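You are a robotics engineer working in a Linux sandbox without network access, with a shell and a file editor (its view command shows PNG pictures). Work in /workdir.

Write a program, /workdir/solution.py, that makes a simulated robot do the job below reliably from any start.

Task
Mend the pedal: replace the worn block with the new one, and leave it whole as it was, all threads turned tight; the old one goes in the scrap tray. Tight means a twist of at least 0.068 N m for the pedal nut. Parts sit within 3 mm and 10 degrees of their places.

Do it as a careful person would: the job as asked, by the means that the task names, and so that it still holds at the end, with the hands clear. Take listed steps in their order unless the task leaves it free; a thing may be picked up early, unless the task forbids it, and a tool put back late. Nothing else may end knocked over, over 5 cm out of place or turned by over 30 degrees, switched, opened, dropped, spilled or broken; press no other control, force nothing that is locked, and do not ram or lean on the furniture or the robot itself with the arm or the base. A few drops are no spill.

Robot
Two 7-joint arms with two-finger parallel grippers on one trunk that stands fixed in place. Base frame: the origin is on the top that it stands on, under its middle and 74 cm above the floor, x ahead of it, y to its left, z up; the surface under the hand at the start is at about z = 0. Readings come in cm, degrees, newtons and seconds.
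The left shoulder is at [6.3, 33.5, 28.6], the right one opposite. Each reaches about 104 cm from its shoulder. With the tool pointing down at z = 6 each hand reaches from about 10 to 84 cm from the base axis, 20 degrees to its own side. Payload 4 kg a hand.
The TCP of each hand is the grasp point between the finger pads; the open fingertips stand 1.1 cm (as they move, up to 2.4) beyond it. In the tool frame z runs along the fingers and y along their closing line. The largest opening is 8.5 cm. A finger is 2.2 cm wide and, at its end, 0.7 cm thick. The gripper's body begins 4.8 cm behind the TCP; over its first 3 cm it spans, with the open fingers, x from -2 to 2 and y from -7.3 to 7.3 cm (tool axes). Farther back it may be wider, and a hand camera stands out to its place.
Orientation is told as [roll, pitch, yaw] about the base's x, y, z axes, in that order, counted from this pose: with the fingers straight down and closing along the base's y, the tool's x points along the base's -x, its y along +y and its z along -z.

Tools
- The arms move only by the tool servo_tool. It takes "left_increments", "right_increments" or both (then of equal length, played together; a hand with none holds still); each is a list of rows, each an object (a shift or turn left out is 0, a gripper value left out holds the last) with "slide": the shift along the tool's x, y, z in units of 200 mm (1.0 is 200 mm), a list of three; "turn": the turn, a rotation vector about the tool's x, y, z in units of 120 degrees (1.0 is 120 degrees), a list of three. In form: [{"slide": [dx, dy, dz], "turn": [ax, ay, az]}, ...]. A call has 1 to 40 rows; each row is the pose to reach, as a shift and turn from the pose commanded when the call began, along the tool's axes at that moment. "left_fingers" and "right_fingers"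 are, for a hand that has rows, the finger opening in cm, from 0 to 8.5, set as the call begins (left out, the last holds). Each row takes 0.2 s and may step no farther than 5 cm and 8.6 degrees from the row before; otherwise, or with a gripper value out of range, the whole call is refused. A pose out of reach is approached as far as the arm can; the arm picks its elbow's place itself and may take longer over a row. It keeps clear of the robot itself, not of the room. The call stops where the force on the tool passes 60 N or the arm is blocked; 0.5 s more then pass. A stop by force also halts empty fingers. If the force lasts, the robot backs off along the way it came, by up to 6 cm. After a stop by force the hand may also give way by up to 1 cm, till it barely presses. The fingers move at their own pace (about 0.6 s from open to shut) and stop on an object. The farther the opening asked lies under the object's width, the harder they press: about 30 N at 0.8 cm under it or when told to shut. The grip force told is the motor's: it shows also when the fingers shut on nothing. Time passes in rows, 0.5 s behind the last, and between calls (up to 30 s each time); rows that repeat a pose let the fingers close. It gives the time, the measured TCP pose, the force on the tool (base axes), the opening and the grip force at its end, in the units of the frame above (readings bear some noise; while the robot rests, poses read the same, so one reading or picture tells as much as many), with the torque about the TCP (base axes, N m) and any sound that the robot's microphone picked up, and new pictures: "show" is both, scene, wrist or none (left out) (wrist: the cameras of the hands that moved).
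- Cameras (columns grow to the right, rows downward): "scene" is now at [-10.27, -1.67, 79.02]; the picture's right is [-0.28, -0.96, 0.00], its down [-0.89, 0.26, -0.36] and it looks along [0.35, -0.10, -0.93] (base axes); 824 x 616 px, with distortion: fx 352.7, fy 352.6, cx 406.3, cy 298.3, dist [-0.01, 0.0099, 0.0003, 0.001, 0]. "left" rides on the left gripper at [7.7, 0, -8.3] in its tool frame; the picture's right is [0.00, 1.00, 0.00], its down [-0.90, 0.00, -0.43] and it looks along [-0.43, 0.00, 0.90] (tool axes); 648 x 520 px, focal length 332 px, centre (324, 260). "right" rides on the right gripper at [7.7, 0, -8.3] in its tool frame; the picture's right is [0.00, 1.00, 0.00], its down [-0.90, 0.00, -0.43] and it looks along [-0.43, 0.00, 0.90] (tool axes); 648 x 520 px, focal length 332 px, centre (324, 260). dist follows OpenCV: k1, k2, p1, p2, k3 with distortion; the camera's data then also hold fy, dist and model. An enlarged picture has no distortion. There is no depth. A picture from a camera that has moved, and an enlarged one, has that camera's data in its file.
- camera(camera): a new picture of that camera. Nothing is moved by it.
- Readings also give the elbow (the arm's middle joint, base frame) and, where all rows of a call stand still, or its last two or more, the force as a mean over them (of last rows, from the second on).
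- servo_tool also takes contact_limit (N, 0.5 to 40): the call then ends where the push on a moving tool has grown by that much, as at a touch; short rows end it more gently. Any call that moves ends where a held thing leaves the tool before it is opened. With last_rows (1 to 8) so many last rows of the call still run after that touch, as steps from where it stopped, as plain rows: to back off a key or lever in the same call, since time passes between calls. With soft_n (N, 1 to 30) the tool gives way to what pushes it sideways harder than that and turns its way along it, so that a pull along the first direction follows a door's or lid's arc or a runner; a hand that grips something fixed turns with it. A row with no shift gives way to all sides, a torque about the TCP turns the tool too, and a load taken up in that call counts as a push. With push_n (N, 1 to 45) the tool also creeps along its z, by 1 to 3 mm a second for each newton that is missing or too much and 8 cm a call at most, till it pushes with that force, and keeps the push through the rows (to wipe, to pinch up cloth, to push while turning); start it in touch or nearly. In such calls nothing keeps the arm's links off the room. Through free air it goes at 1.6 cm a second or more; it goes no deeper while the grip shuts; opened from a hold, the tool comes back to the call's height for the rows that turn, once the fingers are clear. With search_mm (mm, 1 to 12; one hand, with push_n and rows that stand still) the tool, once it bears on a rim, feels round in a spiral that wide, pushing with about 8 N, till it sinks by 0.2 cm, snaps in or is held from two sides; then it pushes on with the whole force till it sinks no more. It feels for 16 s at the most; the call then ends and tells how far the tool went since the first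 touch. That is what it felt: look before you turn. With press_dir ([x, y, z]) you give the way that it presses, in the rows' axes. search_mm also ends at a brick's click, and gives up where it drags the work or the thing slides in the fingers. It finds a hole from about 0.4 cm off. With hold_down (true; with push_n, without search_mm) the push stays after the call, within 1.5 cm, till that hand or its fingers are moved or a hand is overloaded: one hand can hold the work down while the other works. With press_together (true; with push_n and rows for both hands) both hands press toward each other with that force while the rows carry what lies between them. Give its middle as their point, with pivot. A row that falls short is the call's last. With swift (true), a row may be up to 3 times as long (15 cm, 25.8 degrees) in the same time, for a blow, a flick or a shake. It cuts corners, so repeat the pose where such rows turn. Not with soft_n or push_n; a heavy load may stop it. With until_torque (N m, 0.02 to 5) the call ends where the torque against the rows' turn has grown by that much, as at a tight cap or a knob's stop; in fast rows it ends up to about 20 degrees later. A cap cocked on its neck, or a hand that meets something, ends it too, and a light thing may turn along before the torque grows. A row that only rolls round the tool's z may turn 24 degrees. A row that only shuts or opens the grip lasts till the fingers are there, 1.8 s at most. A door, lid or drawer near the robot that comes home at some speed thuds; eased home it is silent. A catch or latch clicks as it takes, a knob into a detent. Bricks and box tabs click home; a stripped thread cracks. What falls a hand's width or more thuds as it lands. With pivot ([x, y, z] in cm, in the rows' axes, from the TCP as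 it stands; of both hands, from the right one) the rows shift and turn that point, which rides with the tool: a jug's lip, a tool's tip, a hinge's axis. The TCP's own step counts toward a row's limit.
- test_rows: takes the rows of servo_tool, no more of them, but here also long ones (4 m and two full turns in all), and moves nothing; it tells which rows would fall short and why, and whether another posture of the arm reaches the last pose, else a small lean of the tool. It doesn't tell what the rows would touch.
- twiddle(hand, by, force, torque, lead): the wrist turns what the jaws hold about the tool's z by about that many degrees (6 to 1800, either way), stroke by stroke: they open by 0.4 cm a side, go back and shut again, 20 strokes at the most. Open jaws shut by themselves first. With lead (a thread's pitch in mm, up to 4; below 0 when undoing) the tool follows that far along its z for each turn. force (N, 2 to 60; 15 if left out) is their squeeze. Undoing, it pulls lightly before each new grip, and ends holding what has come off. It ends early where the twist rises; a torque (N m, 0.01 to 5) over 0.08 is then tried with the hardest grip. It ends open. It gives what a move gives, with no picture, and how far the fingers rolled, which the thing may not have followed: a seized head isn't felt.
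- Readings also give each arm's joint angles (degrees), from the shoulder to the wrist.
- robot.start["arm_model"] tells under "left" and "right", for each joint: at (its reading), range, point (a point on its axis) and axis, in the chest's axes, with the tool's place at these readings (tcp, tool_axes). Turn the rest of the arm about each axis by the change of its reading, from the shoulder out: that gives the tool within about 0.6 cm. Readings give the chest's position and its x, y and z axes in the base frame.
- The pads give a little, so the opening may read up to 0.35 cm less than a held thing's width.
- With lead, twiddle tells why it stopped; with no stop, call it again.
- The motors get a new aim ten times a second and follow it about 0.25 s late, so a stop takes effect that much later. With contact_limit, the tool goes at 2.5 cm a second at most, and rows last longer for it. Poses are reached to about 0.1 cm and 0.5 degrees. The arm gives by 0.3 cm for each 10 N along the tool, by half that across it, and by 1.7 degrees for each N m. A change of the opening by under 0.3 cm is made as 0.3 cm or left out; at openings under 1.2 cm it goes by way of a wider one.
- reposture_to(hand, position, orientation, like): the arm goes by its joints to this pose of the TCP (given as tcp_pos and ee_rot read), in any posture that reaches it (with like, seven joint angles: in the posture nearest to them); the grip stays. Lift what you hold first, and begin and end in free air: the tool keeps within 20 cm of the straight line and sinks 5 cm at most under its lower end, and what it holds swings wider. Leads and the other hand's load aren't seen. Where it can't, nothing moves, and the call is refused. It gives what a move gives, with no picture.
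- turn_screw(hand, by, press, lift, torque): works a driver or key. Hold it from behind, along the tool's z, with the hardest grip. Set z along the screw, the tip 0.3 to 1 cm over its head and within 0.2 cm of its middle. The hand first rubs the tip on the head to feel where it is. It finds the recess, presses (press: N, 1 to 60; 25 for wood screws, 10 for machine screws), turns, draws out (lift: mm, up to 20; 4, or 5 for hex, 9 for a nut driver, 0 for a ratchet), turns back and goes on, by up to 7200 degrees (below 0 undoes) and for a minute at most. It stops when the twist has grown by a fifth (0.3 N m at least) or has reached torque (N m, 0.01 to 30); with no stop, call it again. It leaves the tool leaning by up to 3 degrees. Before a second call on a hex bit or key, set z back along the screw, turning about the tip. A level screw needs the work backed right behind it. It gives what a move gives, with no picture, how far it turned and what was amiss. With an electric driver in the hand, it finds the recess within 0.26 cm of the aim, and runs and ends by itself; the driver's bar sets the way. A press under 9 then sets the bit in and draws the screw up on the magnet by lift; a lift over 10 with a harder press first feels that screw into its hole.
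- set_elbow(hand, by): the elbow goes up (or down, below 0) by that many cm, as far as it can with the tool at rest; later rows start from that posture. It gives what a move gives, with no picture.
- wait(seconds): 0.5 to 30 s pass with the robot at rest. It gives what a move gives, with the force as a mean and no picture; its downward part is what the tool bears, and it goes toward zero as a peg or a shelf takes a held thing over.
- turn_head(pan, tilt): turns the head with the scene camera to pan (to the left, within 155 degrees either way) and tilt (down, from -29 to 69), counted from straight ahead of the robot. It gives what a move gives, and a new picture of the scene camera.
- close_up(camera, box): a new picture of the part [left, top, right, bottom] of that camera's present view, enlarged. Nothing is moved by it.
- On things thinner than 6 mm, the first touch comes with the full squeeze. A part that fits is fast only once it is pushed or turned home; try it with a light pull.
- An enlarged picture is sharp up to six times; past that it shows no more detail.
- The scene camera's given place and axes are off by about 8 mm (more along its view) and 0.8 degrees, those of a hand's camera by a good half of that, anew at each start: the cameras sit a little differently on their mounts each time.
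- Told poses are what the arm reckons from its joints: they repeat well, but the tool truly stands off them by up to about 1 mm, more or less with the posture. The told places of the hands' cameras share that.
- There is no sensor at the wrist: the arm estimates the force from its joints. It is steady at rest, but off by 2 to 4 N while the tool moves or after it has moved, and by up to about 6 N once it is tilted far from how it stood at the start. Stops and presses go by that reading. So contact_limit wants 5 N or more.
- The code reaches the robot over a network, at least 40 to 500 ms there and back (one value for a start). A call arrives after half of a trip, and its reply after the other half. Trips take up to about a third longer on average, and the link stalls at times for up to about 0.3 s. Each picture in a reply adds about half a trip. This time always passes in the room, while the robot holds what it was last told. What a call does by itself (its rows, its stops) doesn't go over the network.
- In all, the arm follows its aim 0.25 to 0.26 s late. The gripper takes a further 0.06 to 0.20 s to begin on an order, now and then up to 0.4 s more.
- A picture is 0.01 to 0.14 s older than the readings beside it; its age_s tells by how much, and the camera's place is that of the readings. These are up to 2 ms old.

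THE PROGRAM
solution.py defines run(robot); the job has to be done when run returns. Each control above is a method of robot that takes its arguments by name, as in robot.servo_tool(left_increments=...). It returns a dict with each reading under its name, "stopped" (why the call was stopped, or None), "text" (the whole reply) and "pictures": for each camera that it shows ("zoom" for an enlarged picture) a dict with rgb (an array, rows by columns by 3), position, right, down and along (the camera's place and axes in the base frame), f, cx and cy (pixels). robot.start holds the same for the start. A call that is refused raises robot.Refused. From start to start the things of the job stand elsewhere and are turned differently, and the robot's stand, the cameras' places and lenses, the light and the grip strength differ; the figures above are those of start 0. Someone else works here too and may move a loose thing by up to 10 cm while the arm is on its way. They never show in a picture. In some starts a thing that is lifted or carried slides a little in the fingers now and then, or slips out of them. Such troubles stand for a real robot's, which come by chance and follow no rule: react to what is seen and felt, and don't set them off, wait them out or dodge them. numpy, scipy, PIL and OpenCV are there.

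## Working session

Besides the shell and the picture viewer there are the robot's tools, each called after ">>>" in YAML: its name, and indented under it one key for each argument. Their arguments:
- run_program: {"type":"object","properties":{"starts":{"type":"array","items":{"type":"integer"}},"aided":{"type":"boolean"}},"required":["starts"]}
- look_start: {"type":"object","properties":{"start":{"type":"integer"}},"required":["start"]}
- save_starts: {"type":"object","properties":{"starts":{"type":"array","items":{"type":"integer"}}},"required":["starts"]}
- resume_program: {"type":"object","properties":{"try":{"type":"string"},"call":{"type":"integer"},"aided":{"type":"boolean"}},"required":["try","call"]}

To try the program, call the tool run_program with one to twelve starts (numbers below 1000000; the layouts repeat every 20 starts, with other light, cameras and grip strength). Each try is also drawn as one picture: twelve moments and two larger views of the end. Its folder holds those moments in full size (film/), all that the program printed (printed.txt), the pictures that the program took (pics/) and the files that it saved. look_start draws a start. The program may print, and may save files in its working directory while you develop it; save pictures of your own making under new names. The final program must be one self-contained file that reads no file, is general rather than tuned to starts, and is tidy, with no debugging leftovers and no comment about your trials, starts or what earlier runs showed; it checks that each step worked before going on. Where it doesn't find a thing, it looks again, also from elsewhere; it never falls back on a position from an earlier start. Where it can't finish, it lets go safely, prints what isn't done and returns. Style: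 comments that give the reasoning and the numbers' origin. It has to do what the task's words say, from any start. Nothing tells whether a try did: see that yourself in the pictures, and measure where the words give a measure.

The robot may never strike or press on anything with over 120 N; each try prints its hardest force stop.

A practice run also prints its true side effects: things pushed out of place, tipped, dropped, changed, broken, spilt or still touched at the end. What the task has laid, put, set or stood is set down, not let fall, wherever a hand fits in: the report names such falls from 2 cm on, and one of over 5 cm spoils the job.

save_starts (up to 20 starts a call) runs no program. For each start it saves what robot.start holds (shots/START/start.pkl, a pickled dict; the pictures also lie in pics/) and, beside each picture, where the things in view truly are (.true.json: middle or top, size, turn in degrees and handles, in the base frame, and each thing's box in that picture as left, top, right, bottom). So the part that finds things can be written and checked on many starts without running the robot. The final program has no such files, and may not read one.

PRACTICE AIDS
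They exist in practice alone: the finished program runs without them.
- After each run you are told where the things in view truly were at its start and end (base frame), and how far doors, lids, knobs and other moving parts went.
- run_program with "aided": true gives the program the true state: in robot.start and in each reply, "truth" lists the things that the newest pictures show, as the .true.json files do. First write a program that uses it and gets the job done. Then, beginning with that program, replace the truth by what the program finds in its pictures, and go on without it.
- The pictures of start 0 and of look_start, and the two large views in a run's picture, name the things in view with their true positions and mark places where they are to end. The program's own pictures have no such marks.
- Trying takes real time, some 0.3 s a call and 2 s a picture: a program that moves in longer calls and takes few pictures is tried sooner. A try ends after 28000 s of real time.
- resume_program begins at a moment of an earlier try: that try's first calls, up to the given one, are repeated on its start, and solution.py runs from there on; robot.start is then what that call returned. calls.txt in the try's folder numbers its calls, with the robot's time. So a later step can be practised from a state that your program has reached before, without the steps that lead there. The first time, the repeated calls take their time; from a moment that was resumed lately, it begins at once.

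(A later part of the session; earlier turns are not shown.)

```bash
        """The state with the TCP that high over a part's foot that leaves the hand most room."""
        kind, points = KINDS[name], self.obstacles(but=name)
        options = []
        for yaw in heading(T[:3, 0]) + np.arange(-540, 360, kind.period):
            state = np.array([*T[:2, 3], T[2, 3] + height, yaw, 0])
            if in_reach(state) and in_reach(state + (0, 0, 4, 0, 0)):
                room = clearance(state, opening, points)
                options.append((min(room, 2.5) - abs(yaw - middle_yaw(state)) / 300, room, state))
        _, room, state = max(options, key=lambda option: option[0], default=(0, 0, None))
        return room, state

    def close_on(self, name, T):
        """Shuts the fingers on a part that stands at T; tells whether they hold it."""
        kind, hand = KINDS[name], self.hand
        hand.grip(max(kind.width - 1.2, 0))
        DEV.say('closed on ' + name)  #dev
        if not -0.35 < hand.width - kind.width < 0.25:
            return False
        self.held, self.in_hand = name, np.linalg.inv(hand.pose) @ T
        self.in_hand[1, 3] = 0                  # the jaws have centred it, and squared it
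        self.in_hand[:3, :3] = DOWN
        self.lying.pop(name, None)
        return True

    def release(self):
        """Opens, and notes where the part was left."""
        name, T = self.held, self.hand.pose @ self.in_hand
        self.held = None
        self.hand.grip(NUT_OPENING if KINDS[name] is NUT else KINDS[name].width + 1)
        return pose(T[:3, 3], turn('z', heading(T[:3, 0])))

    def state_for(self, place, yaw):
        """The state that has the held part upright at this place, with this yaw of its own."""
        wanted = pose(place, turn('z', yaw)) @ np.linalg.inv(self.in_hand)
        state = tool_state(wanted, yaw)
        state[:3] += place - put(tool_pose(state), self.in_hand[:3, 3])
        return state

    # ------------------------------------------------------------------- picking up, setting down

    def pick_up(self, name):
        kind, hand = KINDS[name], self.hand
        opening = kind.width + 1.6
        # How far over a part's foot the fingertips grip: the thin parts need all their height,
        # the cap must stand out to be pressed home, and a block is held by its top 2 cm.
        lift = {CAP.colour: 0.4, BLOCK.colour: kind.height - 2}.get(kind.colour, 0)
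        height = lift + tip(kind.width)
        for _ in range(5):
            if name not in self.lying:
                self.search(name)
            room, state = self.best_grasp(name, self.lying[name], height, opening)
            if room < 0.3:
                raise Failed(f'there is no room to grasp the {name}')
            # Someone may move it meanwhile, so look on arriving and again just over it.
            over = kind.height - lift + 1.5
            for above in (over + 7, over):
                goal = state + (0, 0, above, 0, 0)
                while not in_reach(goal):
                    goal[2] -= 0.5
                self.travel(goal, fingers=opening) if above > over else hand.move(goal)
                if not self.see(name):
                    self.lying.pop(name)
                    break
                T = self.lying[name]
                state[:2], state[3] = T[:2, 3], nearest(heading(T[:3, 0]), state[3], kind.period)
            else:
                hand.move(state + (0, 0, over - 0.8, 0, 0))
                if kind is BLOCK:
                    blocked = hand.feel(state, pace=0.5)
                else:
                    ground = state - (0, 0, height - tip(opening), 0, 0)
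                    blocked = (hand.feel(ground + (0, 0, 0.5, 0, 0), pace=0.5)
                               or not self.touch(ground - (0, 0, 0.6, 0, 0), ground[2] + 0.1))
                    T[2, 3] = hand.place[2] - tip(opening)
                    DEV.say('touched ground at %.2f' % T[2, 3])  #dev
                    if lift:
                        state[2] = T[2, 3] + height
                        hand.move(state)
                if not blocked and self.close_on(name, T):
                    hand.rise(2.5, pace=1)
                    self.see_held()
                    return
                hand.grip(opening)
                hand.rise(3, pace=1)
        raise Failed(f'the {name} could not be picked up')

    def bare_spots(self, view):
        """Places near the pedal with the distance from each to the nearest thing, mark or edge."""
        cell = 0.25
        xs, ys = np.arange(-12, 10, cell), np.arange(-36, 36, cell)
        grid = (box(xs, ys, [0]) + self.pedal[:3, 3]).reshape(len(xs), len(ys), 3)
        pixels = view.project(grid)
        light = sample(view.light, pixels)
        marks = abs(light - cv2.medianBlur(light, 5)) > 0.1
        marks |= cv2.morphologyEx(light, cv2.MORPH_GRADIENT, np.ones((3, 3))) > 0.3
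        marks |= sample(view.colours['wood'], pixels) < 0.2
        marks |= sample(np.maximum(view.hidden, view.cover(self.others(None))), pixels, outside=1) > 0.5
        room = cv2.distanceTransform(np.pad(~marks, 1).astype(np.uint8), cv2.DIST_L2, 5)[1:-1, 1:-1] * cell
        DEV.bare(view, pixels, marks)  #dev
        return grid[::4, ::4].reshape(-1, 3), room[::4, ::4].ravel()

    def choose_spot(self, name):
        """A bare place to put a part, near the pedal but well away from the tall new block."""
        kind = KINDS[name]
        view = self.overview()
        for thing in ('tray', 'new block'):
            if not self.pick_out(view, thing) and thing not in self.lying:
                self.search(thing)
        places, bare = self.bare_spots(view)
        need = 5.2 if kind is PLATE else kind.width / 2 + 2.4
        to_block = np.linalg.norm(places - self.lying['new block'][:3, 3], axis=1)
        cost = (np.linalg.norm(places - self.pedal[:3, 3], axis=1) + 2 * np.maximum(12 - to_block, 0)
                + 20 * np.maximum(need - bare, 0))
        for k in np.argsort(cost):
            if bare[k] > need - 1.5:
                for yaw in ((-90, 0) if kind is PLATE else (-90,)):
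                    room, state = self.best_grasp(name, pose(places[k], turn('z', yaw)), tip(kind.width), kind.width + 1.6)
                    if room > 2 and self.reachable(state):
                        print('   spot for', name, np.round(state, 1), 'room %.1f bare %.1f' % (room, bare[k]))  #dev
                        return places[k], state[3]
        raise Failed(f'there is no place to put the {name}')

    def reachable(self, state):
        """Asks the robot, which also knows where its own body is in the way."""
        rows = []
        for each in (state + (0, 0, 15, 0, 0), state):
            T = np.linalg.inv(self.hand.pose) @ tool_pose(each)
            spin = Rotation.from_matrix(T[:3, :3]).as_rotvec(degrees=True)
            spin = np.array([0, 0, self.hand.yaw - each[3]])
            rows.append({'slide': list(T[:3, 3] / 20), 'turn': list(spin / 120)})
        text = self.robot.test_rows(right_increments=rows)['text']
        if 'every row is in reach' not in text: print('   unreachable', np.round(state, 1), text)  #dev
        return 'every row is in reach' in text

    def set_down(self, place, yaw):
        """Stands the held part at a place by feel, lets go, and looks how it stands."""
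        name, hand = self.held, self.hand
        state = self.state_for(place, yaw)
        state[2] = max(state[2], place[2] + tip(hand.width))
        self.travel(state + (0, 0, 2.5, 0, 0))
        if not hand.feel(state + (0, 0, 0.6, 0, 0), pace=0.5):
            if not self.touch(state - (0, 0, 1.6, 0, 0), state[2] + 0.1):
                raise Failed(f'no ground was felt under the {name}')
        DEV.say('set down ' + name)  #dev
        ground = hand.place[2] - tip(hand.width)
        T = self.release()
        T[2, 3] = min(T[2, 3], ground)
        self.lying[name] = T
        hand.rise(4, pace=1)
        self.see(name)

    # ---------------------------------------------------------------------------- on the pedal

    def on_pedal(self, y, z):
        return put(self.pedal, (0, y, z))

    def work_yaw(self):
        """The jaws close across the pedal, where there is room for the fingers."""
        return nearest(heading(self.pedal[:3, 0]) - 90, middle_yaw(self.pedal[:3, 3]), 180)

    def hover(self, y, opening):
        """Brings the empty hand over a place on the pedal, and looks."""
        for _ in range(3):
            self.travel(np.array([*self.on_pedal(y, PEDAL_TOP + 2 + tip(0)), self.work_yaw(), 0]), opening)
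            if self.see_pedal():
                return
        raise Failed('the pedal does not stay put')

    def take_off(self, name, y, foot, fingertips):
        """Pulls a part straight up off the pedal; foot and fingertips are heights on the pedal."""
        kind, hand = KINDS[name], self.hand
        for _ in range(3):
            self.hover(y, kind.width + 1.2)
            state = np.array([*self.on_pedal(y, fingertips + tip(kind.width)), self.work_yaw(), 0])
            hand.move(np.array([*state[:2], hand.place[2] - 1, *state[3:]]))
            if not hand.feel(state, pace=0.5, limit=8) and self.close_on(name, pose(self.on_pedal(y, foot))):
                hand.rise(ROD_TOP - foot + 1.5, pace=0.25 if kind is not BLOCK else 0.6)
                DEV.say('lifted ' + name, name.split()[-1], 'body')  #dev
                self.see_held()
                return
            hand.grip(kind.width + 1.2)
        raise Failed(f'the {name} could not be taken off')

    def stroke_start(self, y, foot, yaw):
        """The state for gripping the nut at y whose foot is that high: tips just over its foot."""
        return np.array([*self.on_pedal(y, foot + 0.08 + tip(1)), yaw, 0])

    def roll_back(self, by, state):
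        """Lets go of a nut, rolls back, and mends the hand's place if it has crept."""
        hand = self.hand
        hand.roll(by, state[2] - hand.place[2] if abs(state[2] - hand.place[2]) > 0.1 else 0, NUT_OPENING)
        DEV.say('   back, off %s' % np.round(hand.state - state, 2))  #dev
        if np.linalg.norm(hand.place - state[:3]) > 0.12 or abs(hand.yaw - state[3]) > 3:
            hand.move(state + (0, 0, 0.4, 0, 0))
            hand.move(state)
            DEV.say('   mended, off %s' % np.round(hand.state - state, 2))  #dev

    def nut_is_free(self):
        """A lift of 0.2 cm pulls with 7 N at a nut that holds; the pedal would tip at 10 N."""
        hand = self.hand
        z, force = hand.place[2], hand.force[2]
        hand.play([((0, 0, -0.2), (0, 0, 0))] * 3)
        print('      pull dz %.2f dF %.1f' % (hand.place[2] - z, hand.force[2] - force))  #dev
        if hand.place[2] - z > 0.1 and not hand.feel(hand.state + (0, 0, 0.6, 0, 0)):
            return True
        hand.play([((0, 0, 0.2), (0, 0, 0))])
        return False

    def unscrew(self, name, y):
        hand = self.hand
        self.hover(y, NUT_OPENING)
        # Any yaw will do: the jaws slide round till they meet the flats.
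        yaw = nearest(heading(self.pedal[:3, 0]), middle_yaw(hand.place) - STROKE / 2, 60)
        state = self.stroke_start(y, PLATE_TOP, yaw)
        hand.move(np.array([*state[:2], hand.place[2], yaw, 0]))
        hand.move(state + (0, 0, 1.5, 0, 0))
        if hand.feel(state, pace=0.4, limit=8):
            raise Failed(f'the fingers do not get round the {name}')
        lead = PITCH * STROKE / 360
        for stroke in range(1, 21):
            hand.roll(STROKE, lead, fingers=0)
            DEV.say('   undo %d' % stroke, 'nut')  #dev
            if not 0.85 < hand.width < 1.25:
                raise Failed(f'the {name} is not between the fingers')
            state[2] += lead
            # The rod stands 0.7 over the plate; the first four turns cannot free the nut.
            if stroke * lead > 0.4:
                foot = pose(self.on_pedal(y, PLATE_TOP + stroke * lead), turn('z', hand.yaw))
                in_hand = np.linalg.inv(hand.pose) @ foot
                if self.nut_is_free():
                    self.held, self.in_hand = name, in_hand
                    hand.rise(1.5, pace=0.5)
                    self.see_held()
                    return
            self.roll_back(-STROKE, state)
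        raise Failed(f'the {name} does not come off')

    def offer(self, y, yaw, depth):
        """Lowers the held part over the rod or axle at y till it is that deep on it, or bears."""
        hand = self.hand
        for _ in range(3):
            self.travel(self.state_for(self.on_pedal(y, ROD_TOP + 1.5), yaw()))
            if self.see_pedal():
                break
        self.see_held()
        # The rods' chamfers take up 0.13 cm; if the part lands on an end, try beside that.
        for shift in ((0, 0), (0.14, 0), (-0.14, 0), (0, 0.14), (0, -0.14), (0.28, 0), (-0.28, 0)):
            aim = self.state_for(self.on_pedal(y, ROD_TOP), yaw())
            aim[:3] += hand.pose[:3, :2] @ shift
            hand.move(aim + (0, 0, 1.0, 0, 0))
            hand.move(aim + (0, 0, 0.4, 0, 0))
            self.touch(aim - (0, 0, depth + 0.3, 0, 0), aim[2] - depth)
            DEV.say('offered %s: sunk %.2f, off %s' % (self.held, aim[2] - hand.place[2], np.round(hand.state - aim, 2)), self.held.split()[-1], 'body')  #dev
            if aim[2] - hand.place[2] > depth / 2:
                return aim
            hand.rise(0.5)
        raise Failed(f'the {self.held} does not go on')

    def slide_on(self, y, seat, press=0):
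        """Puts the held part on its seat, a height on the pedal, and lets go."""
        hand, name = self.hand, self.held
        aim = self.offer(y, self.work_yaw, min(ROD_TOP - seat - 0.1, 1.0))
        home = aim - (0, 0, ROD_TOP - seat, 0, 0)
        if hand.place[2] - home[2] > 1:
            hand.feel(home + (0, 0, 0.4, 0, 0), pace=0.4, limit=8)
        if press:
            hand.feel(home - (0, 0, 1.2, 0, 0), limit=press)
        elif hand.place[2] - home[2] > 0.1:
            self.touch(home - (0, 0, 0.5, 0, 0), home[2] + 0.1)
        DEV.say('seated %s: over home %.2f' % (name, hand.place[2] - home[2]), name.split()[-1], 'body')  #dev
        if hand.place[2] - home[2] > 0.25:
            raise Failed(f'the {name} does not go home')
        self.release()
        hand.rise(3, pace=1)

    def screw_on(self, y):
        hand, name = self.hand, self.held
        first = 270
        for _ in range(4):
            aim = self.offer(y, lambda: middle_yaw(self.pedal[:3, 3]) + first / 2, 0.18)
            hand.roll(-first, push_n=4)
            DEV.say('   started', 'nut')  #dev
            if not self.nut_is_free():
                break
        else:
            raise Failed(f'the {name} does not catch its thread')
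        self.held = None
        lead = PITCH * STROKE / 360
        foot = ROD_TOP - 0.18 - PITCH * first / 360
        yaw = nearest(hand.yaw, middle_yaw(hand.place) + STROKE / 2, 60)
        for stroke in range(1, 21):
            state = self.stroke_start(y, max(foot, PLATE_TOP), yaw)
            self.roll_back(yaw - hand.yaw, state)
            hand.roll(20 - STROKE, -lead * (foot > PLATE_TOP + lead), fingers=0)
            DEV.say('   tighten %d' % stroke, 'nut', 'body')  #dev
            foot -= PITCH * (STROKE - 20) / 360
            if hand.width > 1.04 and foot < PLATE_TOP + 0.1:
                break
            yaw = nearest(hand.yaw, middle_yaw(hand.place) + STROKE / 2, 60)
        for _ in range(3):  #dev
            hand.grip(NUT_OPENING); hand.roll(60); hand.grip(0); w = hand.width  #dev
            for k in range(6):  #dev
                hand.roll(-10); hand.rest(); print('      w0 %.2f k %d w %.2f twist %.3f' % (w, k, hand.width, hand.twist))  #dev
            t = hand.twist; hand.grip(NUT_OPENING); hand.rest(); DEV.say('   released twist %.3f' % hand.twist, 'nut')  #dev
        hand.grip(NUT_OPENING)
        hand.rise(3, pace=1)

    # --------------------------------------------------------------------------------- in order

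    def do(self):
        self.spot_pedal()
        self.park_left_hand()
        self.calibrate()
        self.touch_pedal()
        worn = self.worn_side * ROD_Y
        nuts = {'first nut': worn, 'second nut': -worn}
        spot = self.choose_spot('cap')
        self.take_off('cap', 0, PLATE_TOP, PLATE_TOP + 0.4)
        self.set_down(*spot)
        for name, y in nuts.items():
            spot = self.choose_spot(name)
            self.unscrew(name, y)
            self.set_down(*spot)
        spot = self.choose_spot('end plate')
        self.take_off('end plate', 0, PLATE_SEAT, PLATE_SEAT - 0.3)
        self.set_down(*spot)
        self.search('tray')
        self.take_off('worn block', worn, BLOCK_SEAT, PLATE_SEAT - 2)
        self.set_down(self.lying['tray'][:3, 3] + (0, 0, 0.4), self.work_yaw())
        self.pick_up('new block')
        self.slide_on(worn, BLOCK_SEAT)
        self.pick_up('end plate')
        self.slide_on(0, PLATE_SEAT)
        for name, y in nuts.items():
            self.pick_up(name)
            self.screw_on(y)
        self.pick_up('cap')
        self.slide_on(0, PLATE_TOP, press=18)
        self.overview()


def run(robot):
    job = Job(robot)
    try:
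        job.do()
        print('The pedal is mended.')
    except Failed as failure:
        print(f'Not done: {failure}.')
        DEV.fail()  #dev
E
cat >> devlib.py <<'E'
def _got(s,rep): s.reply(rep); return rep
def _keep(s,pic):
    s.k=getattr(s,'k',0)+1;j=s.job
    pickle.dump(dict(pic={k:v for k,v in pic.items() if k!='rgb'},jpg=cv2.imencode('.png',pic['rgb'])[1],tool=j.hand.pose,w=j.hand.width,mount=j.mount.copy(),cast=j.cast,pedal=j.pedal.copy(),held=j.held,in_hand=j.in_hand,lying=dict(j.lying),truth=getattr(s,'last',[]),fit=s.n+1),open('k%03d_f%03d.pkl'%(s.k,s.n+1),'wb'))
def _rel(s,tool,T):
    L=np.linalg.inv(tool)@T;R=L[:3,:3]@np.diag([-1,1,-1.])
    return '%s rot %s'%(np.round(L[:3,3],2),np.round(Rotation.from_matrix(R).as_euler('ZYX',degrees=True)[::-1],1))
def _bare(s,view,pixels,marks):
    im=s.g['sample'](view.rgb,pixels).astype(np.uint8);im2=im.copy();im2[marks]=im2[marks]//2+np.uint8([100,0,100])
    s.b=getattr(s,'b',0)+1;cv2.imwrite('bare%d.png'%s.b,cv2.resize(np.vstack([im,im2])[...,::-1],None,fx=2,fy=2))
def _fail(s):
    import traceback;print(traceback.format_exc()[-900:])
    s.reply(s.job.robot.camera(camera='scene'));print(s.tr(''))
_Dev.got=_got;_Dev.keep=_keep;_Dev.rel=_rel;_Dev.bare=_bare;_Dev.fail=_fail
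E
cat > build.py <<'E'
import sys,glob
final=len(sys.argv)>1 and sys.argv[1]=='final'
src=''.join(open(f).read() for f in sorted(glob.glob('src/*.py')))
out=[]
for l in src.split('\n'):
    if l.endswith('#dev'):
        if not final: out.append(l)
    elif l.endswith('#final'):
        if final: out.append(l[:-6].rstrip())
    else: out.append(l)
s='\n'.join(out)
if not final: s+='\n'+open('devlib.py').read()
if len(sys.argv)>2: s+='\n'+open(sys.argv[2]).read()
compile(s,'solution.py','exec')
open('solution.py','w').write(s)
print('built',len(out),'lines')
E
python3 build.py; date
```

```text
built 1134 lines
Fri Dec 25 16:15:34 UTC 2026
```

>>> run_program:
  starts: [0,2,4,6]
  aided: true

```text
start 0: the program crashed; ended at 48 s after 26 calls; force stops 0; side effects: ped cap is still touched; picture: runs/019_start0/film.png
truly, at the start (base frame, cm): rubber block middle [23.5, 11.3, 9.4], turned -90.0 degrees; new block middle [31.2, 9.4, 4.7], turned -78.0 degrees; end plate middle [23.5, 8.0, 13.3], turned -90.0 degrees; pedal nut middle [23.5, 11.3, 14.0], turned -90.0 degrees; pedal nut middle [23.5, 4.7, 14.0], turned -90.0 degrees; pedal cap middle [23.5, 8.0, 14.2], turned -90.0 degrees; worn block middle [23.5, 4.7, 9.4], turned -90.0 degrees; ped scrap top [23.0, -8.5, 1.3], turned -90.0 degrees; pedal leaflet middle [51.1, 2.3, 13.3], turned -91.0 degrees; scrap tray middle [23.0, -8.5, 2.3], turned -90.0 degrees; pedal body middle [23.5, 8.0, 7.5], turned -90.0 degrees
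truly, at the end (base frame, cm): rubber block middle [23.5, 11.3, 9.4], turned -90.0 degrees; new block middle [31.2, 9.4, 4.7], turned -78.0 degrees; end plate middle [23.5, 8.0, 13.3], turned -90.0 degrees; pedal nut middle [23.5, 11.3, 14.0], turned -90.0 degrees; pedal nut middle [23.5, 4.7, 14.0], turned -90.0 degrees; pedal cap middle [23.5, 8.0, 16.4], turned -90.0 degrees; worn block middle [23.5, 4.7, 9.4], turned -90.0 degrees; ped scrap top [23.0, -8.5, 1.3], turned -90.0 degrees; pedal body middle [23.5, 8.0, 7.5], turned -90.0 degrees; pedal board middle [23.0, 8.0, 0.8], turned -90.0 degrees; scrap tray middle [23.0, -8.5, 2.3], turned -90.0 degrees; pedal leaflet middle [51.1, 2.3, 13.3], turned -91.0 degrees
.2
      fit#7 CAPPED_PEDAL q 0.87 seen 0.65 at [23.32  7.8   1.36] yaw -0.5 tilt 0.3
      fit#8 kind q 0.85 seen 0.73 at [23.32  7.8   1.38] yaw -0.5 tilt 0.2
      fit#9 CAPPED_PEDAL q 0.99 seen 0.81 at [23.36  8.18  1.27] yaw -0.7 tilt 0.4
      fit#10 kind q 0.94 seen 0.87 at [23.36  8.17  1.38] yaw -0.6 tilt 0.3
      fit#11 CAPPED_PEDAL q 0.98 seen 0.65 at [23.66  8.18  1.36] yaw -0.6 tilt 0.3
      fit#12 kind q 0.93 seen 0.73 at [23.66  8.18  1.38] yaw -0.6 tilt 0.2
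      fit#13 CAPPED_PEDAL q 0.99 seen 0.89 at [23.69  7.83  1.26] yaw -0.5 tilt 0.4
      fit#14 kind q 0.95 seen 0.92 at [23.69  7.82  1.32] yaw -0.5 tilt 0.3
      fit#15 CAPPED_PEDAL q 0.92 seen 0.88 at [23.33  7.88  1.27] yaw -0.6 tilt 0.7
      fit#16 kind q 0.91 seen 0.92 at [23.33  7.88  1.29] yaw -0.6 tilt 0.8
   cal [ 0.18  0.13  0.    0.    0.    0.79  0.18 -0.17  0.46 -0.24  0.11 -0.5 ] median miss 0.37 cast [-0.06 -0.07]
   paler -1.488657
[  31.1] touched cap, error 0.02: p [23.51  7.96 17.32] yaw -91.0 tilt 0.0 w 0.00 F [-0.7 -0.8  2.3] el [13.2, -15.7, 66.29]  
      fit#17 TRAY q 0.66 seen 1.00 at [23.   -8.34  0.89] yaw 0.1 tilt 0.0
      fit#18 BLOCK q 1.00 seen 1.00 at [31.15  9.42  0.92] yaw 12.2 tilt 0.0
   spot for cap [ 18.5  19.    3.3 -60.    0. ] room 2.1 bare 3.8
      fit#19 PEDAL q 0.90 seen 0.83 at [23.52  7.72  0.92] yaw -0.1 tilt 0.0
      pedal truth pedal body [23.5, 8.0, 7.5] y-90 t0
[  44.7] closed on cap: p [23.5   7.71 16.32] yaw -90.2 tilt 0.5 w 2.60 F [0.1 1.  1.4] el [13.8, -15.7, 66.1]  
   HEARD ['heard: pop']
[  47.2] lifted cap: p [23.48  7.72 18.51] yaw -90.2 tilt 0.5 w 2.60 F [-0.2  0.8  0.8] el [13.3, -16.79, 66.7]  pedal cap [23.5, 8.0, 16.4] y-90 t0 | pedal body [23.5, 8.0, 7.5] y-90 t0
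Traceback (most recent call last):
  File "solution.py", line 1129, in run
    job.do()
    ~~~~~~^^
  File "solution.py", line 1102, in do
    self.take_off('cap', 0, PLATE_TOP, PLATE_TOP + 0.4)
    ~~~~~~~~~~~~~^^^^^^^^^^^^^^^^^^^^^^^^^^^^^^^^^^^^^^
  File "solution.py", line 963, in take_off
    self.see_held()
    ~~~~~~~~~~~~~^^
  File "solution.py", line 688, in see_held
    spin = 10 if kind in (PLATE, NUT) else 0.5
                 ^^^^^^^^^^^^^^^^^^^^
ValueError: operands could not be broadcast together with shapes (148,3) (108,3)

start 2: the program crashed; ended at 50 s after 28 calls; force stops 0; side effects: ped cap is still touched; picture: runs/019_start2/film.png
truly, at the start (base frame, cm): rubber block middle [28.5, 6.3, 9.4], turned -90.0 degrees; new block middle [35.2, 3.7, 4.7], turned 100.0 degrees; end plate middle [28.5, 3.0, 13.3], turned -90.0 degrees; pedal nut middle [28.5, 6.3, 14.0], turned -90.0 degrees; pedal nut middle [28.5, -0.3, 14.0], turned -90.0 degrees; pedal cap middle [28.5, 3.0, 14.2], turned -90.0 degrees; worn block middle [28.5, -0.3, 9.4], turned -90.0 degrees; ped scrap top [28.0, -13.5, 1.3], turned -90.0 degrees; pedal leaflet middle [53.2, 8.8, 13.3], turned -100.0 degrees; scrap tray middle [28.0, -13.5, 2.3], turned -90.0 degrees; pedal body middle [28.5, 3.0, 7.5], turned -90.0 degrees; pedal board middle [28.0, 3.0, 0.8], turned -90.0 degrees
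truly, at the end (base frame, cm): rubber block middle [28.5, 6.3, 9.4], turned -90.0 degrees; new block middle [35.2, 3.7, 4.7], turned 100.0 degrees; end plate middle [28.5, 3.0, 13.3], turned -90.0 degrees; pedal nut middle [28.5, 6.3, 14.0], turned -90.0 degrees; pedal nut middle [28.5, -0.3, 14.0], turned -90.0 degrees; pedal cap middle [28.4, 3.1, 16.4], turned -90.0 degrees; worn block middle [28.5, -0.3, 9.4], turned -90.0 degrees; ped scrap top [28.0, -13.5, 1.3], turned -90.0 degrees; pedal body middle [28.5, 3.0, 7.5], turned -90.0 degrees; pedal board middle [28.0, 3.0, 0.8], turned -90.0 degrees; scrap tray middle [28.0, -13.5, 2.3], turned -90.0 degrees; pedal leaflet middle [53.2, 8.8, 13.3], turned -100.0 degrees
0.4
      fit#7 kind q 0.83 seen 0.73 at [28.16  3.31  1.03] yaw 0.2 tilt 0.4
      fit#8 CAPPED_PEDAL q 0.98 seen 0.85 at [28.77  3.17  0.89] yaw 0.0 tilt 0.3
      fit#9 kind q 0.94 seen 0.89 at [28.77  3.16  1.03] yaw 0.1 tilt 0.3
      fit#10 CAPPED_PEDAL q 0.99 seen 0.65 at [28.58  2.56  0.97] yaw 0.1 tilt 0.5
      fit#11 kind q 0.90 seen 0.74 at [28.58  2.56  1.  ] yaw 0.2 tilt 0.5
      fit#12 CAPPED_PEDAL q 0.99 seen 0.89 at [28.    2.73  0.84] yaw 0.2 tilt 0.7
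      fit#13 kind q 0.97 seen 0.92 at [27.99  2.72  0.93] yaw 0.2 tilt 0.6
      fit#14 CAPPED_PEDAL q 0.99 seen 0.88 at [28.75  3.14  0.9 ] yaw 0.0 tilt 0.3
      fit#15 kind q 0.97 seen 0.92 at [28.75  3.14  0.98] yaw 0.0 tilt 0.3
   cal [ 0.28 -0.43  0.    0.    0.   -0.02 -0.19  0.08  0.17 -0.13 -0.35 -0.06] median miss 0.59 cast [-0.01 -0.  ]
   paler -1.4902401
[  33.7] touched cap, error -0.03: p [28.4   2.99 17.27] yaw -89.9 tilt -0.1 w 0.00 F [-1.1  0.   3. ] el [20.22, -21.3, 66.4]  
      fit#16 TRAY q 0.51 seen 1.00 at [ 27.85 -13.49   0.83] yaw -0.7 tilt 0.0
      fit#17 TRAY q 0.60 seen 1.00 at [ 27.92 -13.43   0.83] yaw -0.3 tilt 0.0
      fit#18 BLOCK q 0.99 seen 1.00 at [35.03  3.64  0.86] yaw 9.9 tilt 0.0
   spot for cap [ 23.4  14.    3.2 -60.    0. ] room 2.1 bare 4.0
      fit#19 PEDAL q 0.97 seen 0.83 at [28.37  2.98  0.87] yaw -0.0 tilt 0.0
      pedal truth pedal body [28.5, 3.0, 7.5] y-90 t0
[  47.2] closed on cap: p [28.37  2.97 16.23] yaw -90.4 tilt 0.2 w 2.59 F [-0.6 -0.1  1.9] el [20.68, -20.98, 66.08]  
   HEARD ['heard: pop']
[  49.6] lifted cap: p [28.34  2.99 18.5 ] yaw -90.4 tilt 0.2 w 2.59 F [-1.1 -0.1 -0.9] el [19.9, -21.91, 66.71]  pedal cap [28.4, 3.1, 16.5] y-90 t0 | pedal body [28.5, 3.0, 7.5] y-90 t0
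Traceback (most recent call last):
  File "solution.py", line 1129, in run
    job.do()
    ~~~~~~^^
  File "solution.py", line 1102, in do
    self.take_off('cap', 0, PLATE_TOP, PLATE_TOP + 0.4)
    ~~~~~~~~~~~~~^^^^^^^^^^^^^^^^^^^^^^^^^^^^^^^^^^^^^^
  File "solution.py", line 963, in take_off
    self.see_held()
    ~~~~~~~~~~~~~^^
  File "solution.py", line 688, in see_held
    spin = 10 if kind in (PLATE, NUT) else 0.5
                 ^^^^^^^^^^^^^^^^^^^^
ValueError: operands could not be broadcast together with shapes (148,3) (108,3)

start 4: the program crashed; ended at 45 s after 28 calls; force stops 0; side effects: ped cap is still touched; picture: runs/019_start4/film.png
truly, at the start (base frame, cm): rubber block middle [23.5, 11.3, 9.4], turned -90.0 degrees; new block middle [22.9, 30.8, 4.7], turned 140.0 degrees; end plate middle [23.5, 8.0, 13.3], turned -90.0 degrees; pedal nut middle [23.5, 11.3, 14.0], turned -90.0 degrees; pedal nut middle [23.5, 4.7, 14.0], turned -90.0 degrees; pedal cap middle [23.5, 8.0, 14.2], turned -90.0 degrees; worn block middle [23.5, 4.7, 9.4], turned -90.0 degrees; ped scrap top [23.0, -8.5, 1.3], turned -90.0 degrees; pedal leaflet middle [45.6, 16.1, 13.3], turned -92.0 degrees; scrap tray middle [23.0, -8.5, 2.3], turned -90.0 degrees; pedal body middle [23.5, 8.0, 7.5], turned -90.0 degrees; pedal board middle [23.0, 8.0, 0.8], turned -90.0 degrees
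truly, at the end (base frame, cm): rubber block middle [23.5, 11.3, 9.4], turned -90.0 degrees; new block middle [22.9, 30.8, 4.7], turned 140.0 degrees; end plate middle [23.5, 8.0, 13.3], turned -90.0 degrees; pedal nut middle [23.5, 11.3, 14.0], turned -90.0 degrees; pedal nut middle [23.5, 4.7, 14.0], turned -90.0 degrees; pedal cap middle [23.5, 8.1, 16.4], turned -90.0 degrees; worn block middle [23.5, 4.7, 9.4], turned -90.0 degrees; ped scrap top [23.0, -8.5, 1.3], turned -90.0 degrees; pedal body middle [23.5, 8.0, 7.5], turned -90.0 degrees; pedal board middle [23.0, 8.0, 0.8], turned -90.0 degrees; scrap tray middle [23.0, -8.5, 2.3], turned -90.0 degrees; pedal leaflet middle [45.6, 16.1, 13.3], turned -92.0 degrees
0.5
      fit#7 kind q 0.86 seen 0.73 at [23.73  9.11  0.47] yaw -0.2 tilt 0.6
      fit#8 CAPPED_PEDAL q 0.97 seen 0.90 at [24.69  7.71  0.35] yaw -0.3 tilt 0.6
      fit#9 kind q 0.98 seen 0.93 at [24.68  7.71  0.47] yaw -0.3 tilt 0.7
      fit#10 CAPPED_PEDAL q 0.99 seen 0.66 at [23.21  6.82  0.44] yaw -0.3 tilt 0.6
      fit#11 kind q 0.93 seen 0.72 at [23.21  6.82  0.49] yaw -0.3 tilt 0.6
      fit#12 CAPPED_PEDAL q 0.99 seen 0.89 at [22.3   8.19  0.4 ] yaw -0.3 tilt 0.4
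      fit#13 kind q 0.97 seen 0.93 at [22.3   8.19  0.48] yaw -0.4 tilt 0.4
      fit#14 CAPPED_PEDAL q 1.00 seen 0.89 at [24.6   7.68  0.42] yaw -0.4 tilt 0.6
      fit#15 kind q 0.96 seen 0.91 at [24.6   7.68  0.48] yaw -0.4 tilt 0.6
   cal [-0.26 -1.26  0.    0.    0.    0.39 -0.94  0.05 -0.47  0.15 -0.29 -0.63] median miss 0.51 cast [-0.    0.01]
   paler -1.2924418
[  28.9] touched cap, error 0.02: p [23.48  7.91 17.32] yaw -90.5 tilt 0.2 w 0.00 F [-0.4 -1.5  0.2] el [13.9, -16.0, 66.29]  
      fit#16 TRAY q 0.53 seen 1.00 at [23.14 -8.51  0.88] yaw -0.9 tilt 0.0
      fit#17 TRAY q 0.58 seen 1.00 at [23.02 -8.46  0.88] yaw 0.1 tilt 0.0
      fit#18 BLOCK q 0.98 seen 1.00 at [22.78 30.75  0.9 ] yaw 54.9 tilt 0.0
   spot for cap [ 18.5  19.    3.3 -60.    0. ] room 2.1 bare 3.8
      fit#19 PEDAL q 1.00 seen 0.70 at [23.48  7.98  0.92] yaw 0.2 tilt 0.0
      pedal truth pedal body [23.5, 8.0, 7.5] y-90 t0
[  42.0] closed on cap: p [23.5   7.95 16.27] yaw -90.1 tilt 0.2 w 2.59 F [ 0.2 -1.5  1.2] el [14.19, -15.61, 65.98]  
   HEARD ['heard: pop']
[  44.4] lifted cap: p [23.48  8.01 18.42] yaw -90.1 tilt 0.3 w 2.59 F [ 0.2 -0.2 -1.2] el [13.8, -16.59, 66.59]  pedal cap [23.5, 8.1, 16.4] y-90 t0 | pedal body [23.5, 8.0, 7.5] y-90 t0
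Traceback (most recent call last):
  File "solution.py", line 1129, in run
    job.do()
    ~~~~~~^^
  File "solution.py", line 1102, in do
    self.take_off('cap', 0, PLATE_TOP, PLATE_TOP + 0.4)
    ~~~~~~~~~~~~~^^^^^^^^^^^^^^^^^^^^^^^^^^^^^^^^^^^^^^
  File "solution.py", line 963, in take_off
    self.see_held()
    ~~~~~~~~~~~~~^^
  File "solution.py", line 688, in see_held
    spin = 10 if kind in (PLATE, NUT) else 0.5
                 ^^^^^^^^^^^^^^^^^^^^
ValueError: operands could not be broadcast together with shapes (148,3) (108,3)

start 6: the program ran to its end; ended at 6 s after 5 calls; force stops 0; side effects: none; picture: runs/019_start6/film.png
truly, at the start (base frame, cm): rubber block middle [18.5, 1.3, 9.4], turned -90.0 degrees; new block middle [23.3, 18.4, 4.7], turned -88.0 degrees; end plate middle [18.5, -2.0, 13.3], turned -90.0 degrees; pedal nut middle [18.5, 1.3, 14.0], turned -90.0 degrees; pedal nut middle [18.5, -5.3, 14.0], turned -90.0 degrees; pedal cap middle [18.5, -2.0, 14.2], turned -90.0 degrees; worn block middle [18.5, -5.3, 9.4], turned -90.0 degrees; ped scrap top [18.0, -18.5, 1.3], turned -90.0 degrees; pedal leaflet middle [39.9, 5.6, 13.3], turned -91.0 degrees; scrap tray middle [18.0, -18.5, 2.3], turned -90.0 degrees; pedal body middle [18.5, -2.0, 7.5], turned -90.0 degrees
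truly, at the end (base frame, cm): rubber block middle [18.5, 1.3, 9.4], turned -90.0 degrees; new block middle [23.3, 18.4, 4.7], turned -88.0 degrees; end plate middle [18.5, -2.0, 13.3], turned -90.0 degrees; pedal nut middle [18.5, 1.3, 14.0], turned -90.0 degrees; pedal nut middle [18.5, -5.3, 14.0], turned -90.0 degrees; pedal cap middle [18.5, -2.0, 14.2], turned -90.0 degrees; worn block middle [18.5, -5.3, 9.4], turned -90.0 degrees; ped scrap top [18.0, -18.5, 1.3], turned -90.0 degrees; pedal body middle [18.5, -2.0, 7.5], turned -90.0 degrees; pedal leaflet middle [39.9, 5.6, 13.3], turned -91.0 degrees; pedal board middle [18.0, -2.0, 0.8], turned -90.0 degrees; scrap tray middle [18.0, -18.5, 2.3], turned -90.0 degrees
      fit#1 CAPPED_PEDAL q 0.99 seen 0.61 at [18.   -2.32  0.43] yaw 0.2 tilt 0.6
      fit#2 CAPPED_PEDAL q 0.53 seen 0.67 at [27.38 -6.59  1.18] yaw 11.6 tilt 0.1
      fit#3 CAPPED_PEDAL q 0.34 seen 0.64 at [28.68 17.96  0.68] yaw 46.4 tilt 0.4
      fit#4 CAPPED_PEDAL q 0.18 seen 0.64 at [33.83 15.55  0.47] yaw 16.9 tilt 0.2
      fit#5 CAPPED_PEDAL q 0.45 seen 0.62 at [34.55  6.98  0.26] yaw -7.2 tilt 1.3
      fit#6 CAPPED_PEDAL q 0.99 seen 0.78 at [18.35 -1.92  0.17] yaw 0.1 tilt 0.2
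[   5.4] SHORT of [18.3 -1.9 21.   0.1  0. ]: p [22.13 -2.33 29.02] yaw -0.1 tilt -0.1 w 8.52 F [-1.7  1.  -0.7] el [22.61, -33.09, 67.31]  
['right hand out of reach, approached as far as the arm can: row 2 (row 2: joint 1 at its end (1 is at the shoulder); short by 2.3 cm and 0.0 degrees)', "right joints allow a turn about the tool's z of: [270.0, -90.0]"]
Not done: the arm did not get where it was sent.
Traceback (most recent call last):
  File "solution.py", line 1129, in run
    job.do()
    ~~~~~~^^
  File "solution.py", line 1097, in do
    self.calibrate()
    ~~~~~~~~~~~~~~^^
  File "solution.py", line 606, in calibrate
    self.travel(np.array([*(place[:2] + ahead * towards), z, yaw + side, 0]))
    ~~~~~~~~~~~^^^^^^^^^^^^^^^^^^^^^^^^^^^^^^^^^^^^^^^^^^^^^^^^^^^^^^^^^^^^^^
  File "solution.py", line 769, in travel
    hand.move(*path[1:-1], goal, fingers=fingers)
    ~~~~~~~~~^^^^^^^^^^^^^^^^^^^^^^^^^^^^^^^^^^^^
  File "solution.py", line 447, in move
    raise Failed('the arm did not get where it was sent')
<run_path>.Failed: the arm did not get where it was sent

rubber block [18.5, 1.3, 9.4] y-90 t0 | new block [23.3, 18.4, 4.7] y-88 t0 | end plate [18.5, -2.0, 13.3] y-90 t0 | pedal nut [18.5, 1.3, 14.0] y-90 t0 | pedal nut [18.5, -5.3, 14.0] y-90 t0 | pedal cap [18.5, -2.0, 14.2] y-90 t0 | worn block [18.5, -5.3, 9.4] y-90 t0 | pedal body [18.5, -2.0, 7.5] y-90 t0 | pedal leaflet [39.9, 5.6, 13.3] y-91 t0 | pedal board [18.0, -2.0, 0.8] y-90 t0 | scrap tray [18.0, -18.5, 2.3] y-90 t0
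```

```bash
cd /workdir; ls; wc -l src/*.py devlib.py build.py; cat src/a_geometry.py
```

```text
build.py
cal.py
col.py
devlib.py
exp17.py
grid.py
lib0.py
mont.py
pics
runs
shots
solution.py
src
start0
t1.py
v
vis.py
  123 src/a_geometry.py
  201 src/b_vision.py
  160 src/c_hand.py
  650 src/d_job.py
   49 devlib.py
   16 build.py
 1199 total
"""Mend the pedal with the right hand: cap, nuts and end plate off, blocks swapped, all back on.

Every place comes from the cameras: the outline of a part's known shape is fitted to the edges
in a picture.  Heights are then settled by touch.  Lengths are in cm and angles in degrees.
"""
from collections import namedtuple
from itertools import product

import cv2
import numpy as np
from scipy.spatial.transform import Rotation


class Failed(Exception):
    """A step did not work."""


class Dropped(Failed):
    """The held part has left the fingers."""


# ------------------------------------------------------------------------------- poses and shapes

def turn(axis, degrees):
    return Rotation.from_euler(axis, degrees, degrees=True).as_matrix()


def pose(place=(0, 0, 0), axes=np.eye(3)):
    T = np.eye(4)
    T[:3, :3], T[:3, 3] = axes, place
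    return T


def put(T, points):
    return np.asarray(points, float) @ T[:3, :3].T + T[:3, 3]


def nudged(T, change, axes=np.eye(3)):
    """T shifted by change[:3] and turned about its own origin by change[3:], along these axes."""
    spin = Rotation.from_rotvec(axes @ change[3:], degrees=True).as_matrix()
    return pose(T[:3, 3] + axes @ change[:3], spin @ T[:3, :3])


def heading(vector):
    return np.degrees(np.arctan2(vector[1], vector[0]))


def nearest(angle, to, period):
    """The angle that equals this one up to whole periods and lies nearest to another."""
    return angle + period * np.round((to - angle) / period)


def lathe(profile, x=0.0, y=0.0, sides=36):
    """Points of an upright round body, from its (radius, height) pairs."""
    angles = np.arange(sides) * 2 * np.pi / sides
    return np.array([(x + r * np.cos(a), y + r * np.sin(a), z) for r, z in profile for a in angles])


def box(xs, ys, zs):
    return np.array(list(product(xs, ys, zs)), float)


def slab(x, y, profile):
    """A body with rounded upright edges: a lathed profile at each of the corners (±x, ±y)."""
    return np.vstack([lathe(profile, a, b, 12) for a in (-x, x) for b in (-y, y)])


# The parts' measures, taken from close pictures of them.  Each has its origin in the middle of
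# its foot; the pedal and its end plate are long in y.
ROD_Y = 3.3             # the rods stand this far from the axle
BLOCK_SEAT = 4.7        # heights on the pedal: the blocks' feet,
PLATE_SEAT = 12.3       # the underside of the end plate,
PLATE_TOP = 12.6        # its top, which bears the nuts and the cap,
ROD_TOP = 13.3          # the ends of the rods and of the axle,
PEDAL_TOP = 14.0        # and the top of the cap
BOARD_TOP = 0.9         # over the table; only a first guess, till the pedal has been touched
PITCH = 0.1             # M6

# An outline is the rim of a convex set of points as the camera sees it.  Inside it the picture
# has the named colour (None: any colour that differs from the outside); the bodies in "behind"
# belong to the same thing and may hide it.
Outline = namedtuple('Outline', 'points colour samples behind', defaults=((),))

# width: across the jaws; period: the turn after which it looks the same.
Kind = namedtuple('Kind', 'body outlines colour width height period')

CAP_BODY = lathe([(1.3, 0), (1.3, 1.0), (1.07, 1.4)])
CAP = Kind(CAP_BODY, [Outline(CAP_BODY, 'red', 60)], 'red', 2.6, 1.4, 30)

NUT_BODY = np.vstack([lathe([(0.577, 0), (0.577, 0.5)], sides=6),
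                      lathe([(0.46 * np.cos(e), 0.67 + 0.46 * np.sin(e))
                             for e in np.radians(range(0, 91, 15))], sides=24)])
NUT = Kind(NUT_BODY, [Outline(NUT_BODY, 'brass', 48)], 'brass', 1.0, 1.13, 60)

# The plate is gripped across its middle, so here it lies with its length along the tool's x.
PLATE_BODY = np.vstack([lathe([(1.3, 0), (1.3, 0.3)], x) for x in (-ROD_Y, ROD_Y)]
                       + [box([0], (-1.7, 1.7), (0, 0.3))])
PLATE = Kind(PLATE_BODY, [Outline(PLATE_BODY, None, 110), Outline(lathe([(1.03, 0.3)]), None, 30)]
             + [Outline(lathe([(0.33, 0.3)], x), None, 12) for x in (-ROD_Y, ROD_Y)],
             'steel', 3.4, 0.3, 180)

BLOCK_BODY = np.vstack([box((-1.13, 1.13), (-1.13, 1.13), (0, 7.6)),
                        box((-1.2, 1.2), (-1.0, 1.0), (0.2, 7.4)),
                        box((-1.0, 1.0), (-1.2, 1.2), (0.2, 7.4))])
BLOCK = Kind(BLOCK_BODY, [Outline(BLOCK_BODY, 'rubber', 110), Outline(lathe([(0.33, 7.6)]), None, 14)],
             'rubber', 2.4, 7.6, 90)

TRAY_BODY = slab(4.7, 4.2, [(1.1, 0.2), (1.3, 2.8)])
TRAY = Kind(TRAY_BODY, [Outline(TRAY_BODY, 'green', 100)], 'green', 11.0, 2.8, 180)

BASE_BODY = slab(3.8, 4.8, [(0.2 * np.cos(e), 1.4 + np.sign(e) * 1.2 + 0.2 * np.sin(e))
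                            for e in np.radians((-60, -30, -1, 1, 30, 60, 90))])
FRAME_BODY = slab(0.4, ROD_Y, [(1.3, 4.2), (1.3, PEDAL_TOP)])
PEDAL = Kind(np.vstack([BASE_BODY, FRAME_BODY]), [Outline(BASE_BODY, 'blue', 140, [FRAME_BODY])],
             'blue', 8.0, PEDAL_TOP, 180)

# While the pedal is whole, the cap and the plate give marks 10 cm nearer to the camera than the
# base.  Marks at two depths tell a camera that is shifted from one that is turned.
SEATED_CAP = Outline(CAP_BODY + (0, 0, PLATE_TOP), 'red', 60)
SEATED_PLATE = Outline(put(pose((0, 0, PLATE_SEAT), turn('z', 90)), PLATE_BODY), None, 100,
                       [SEATED_CAP.points] + [NUT_BODY + (0, y, PLATE_TOP) for y in (-ROD_Y, ROD_Y)])
CAPPED_PEDAL = PEDAL._replace(outlines=PEDAL.outlines + [SEATED_CAP], colour='red')
```

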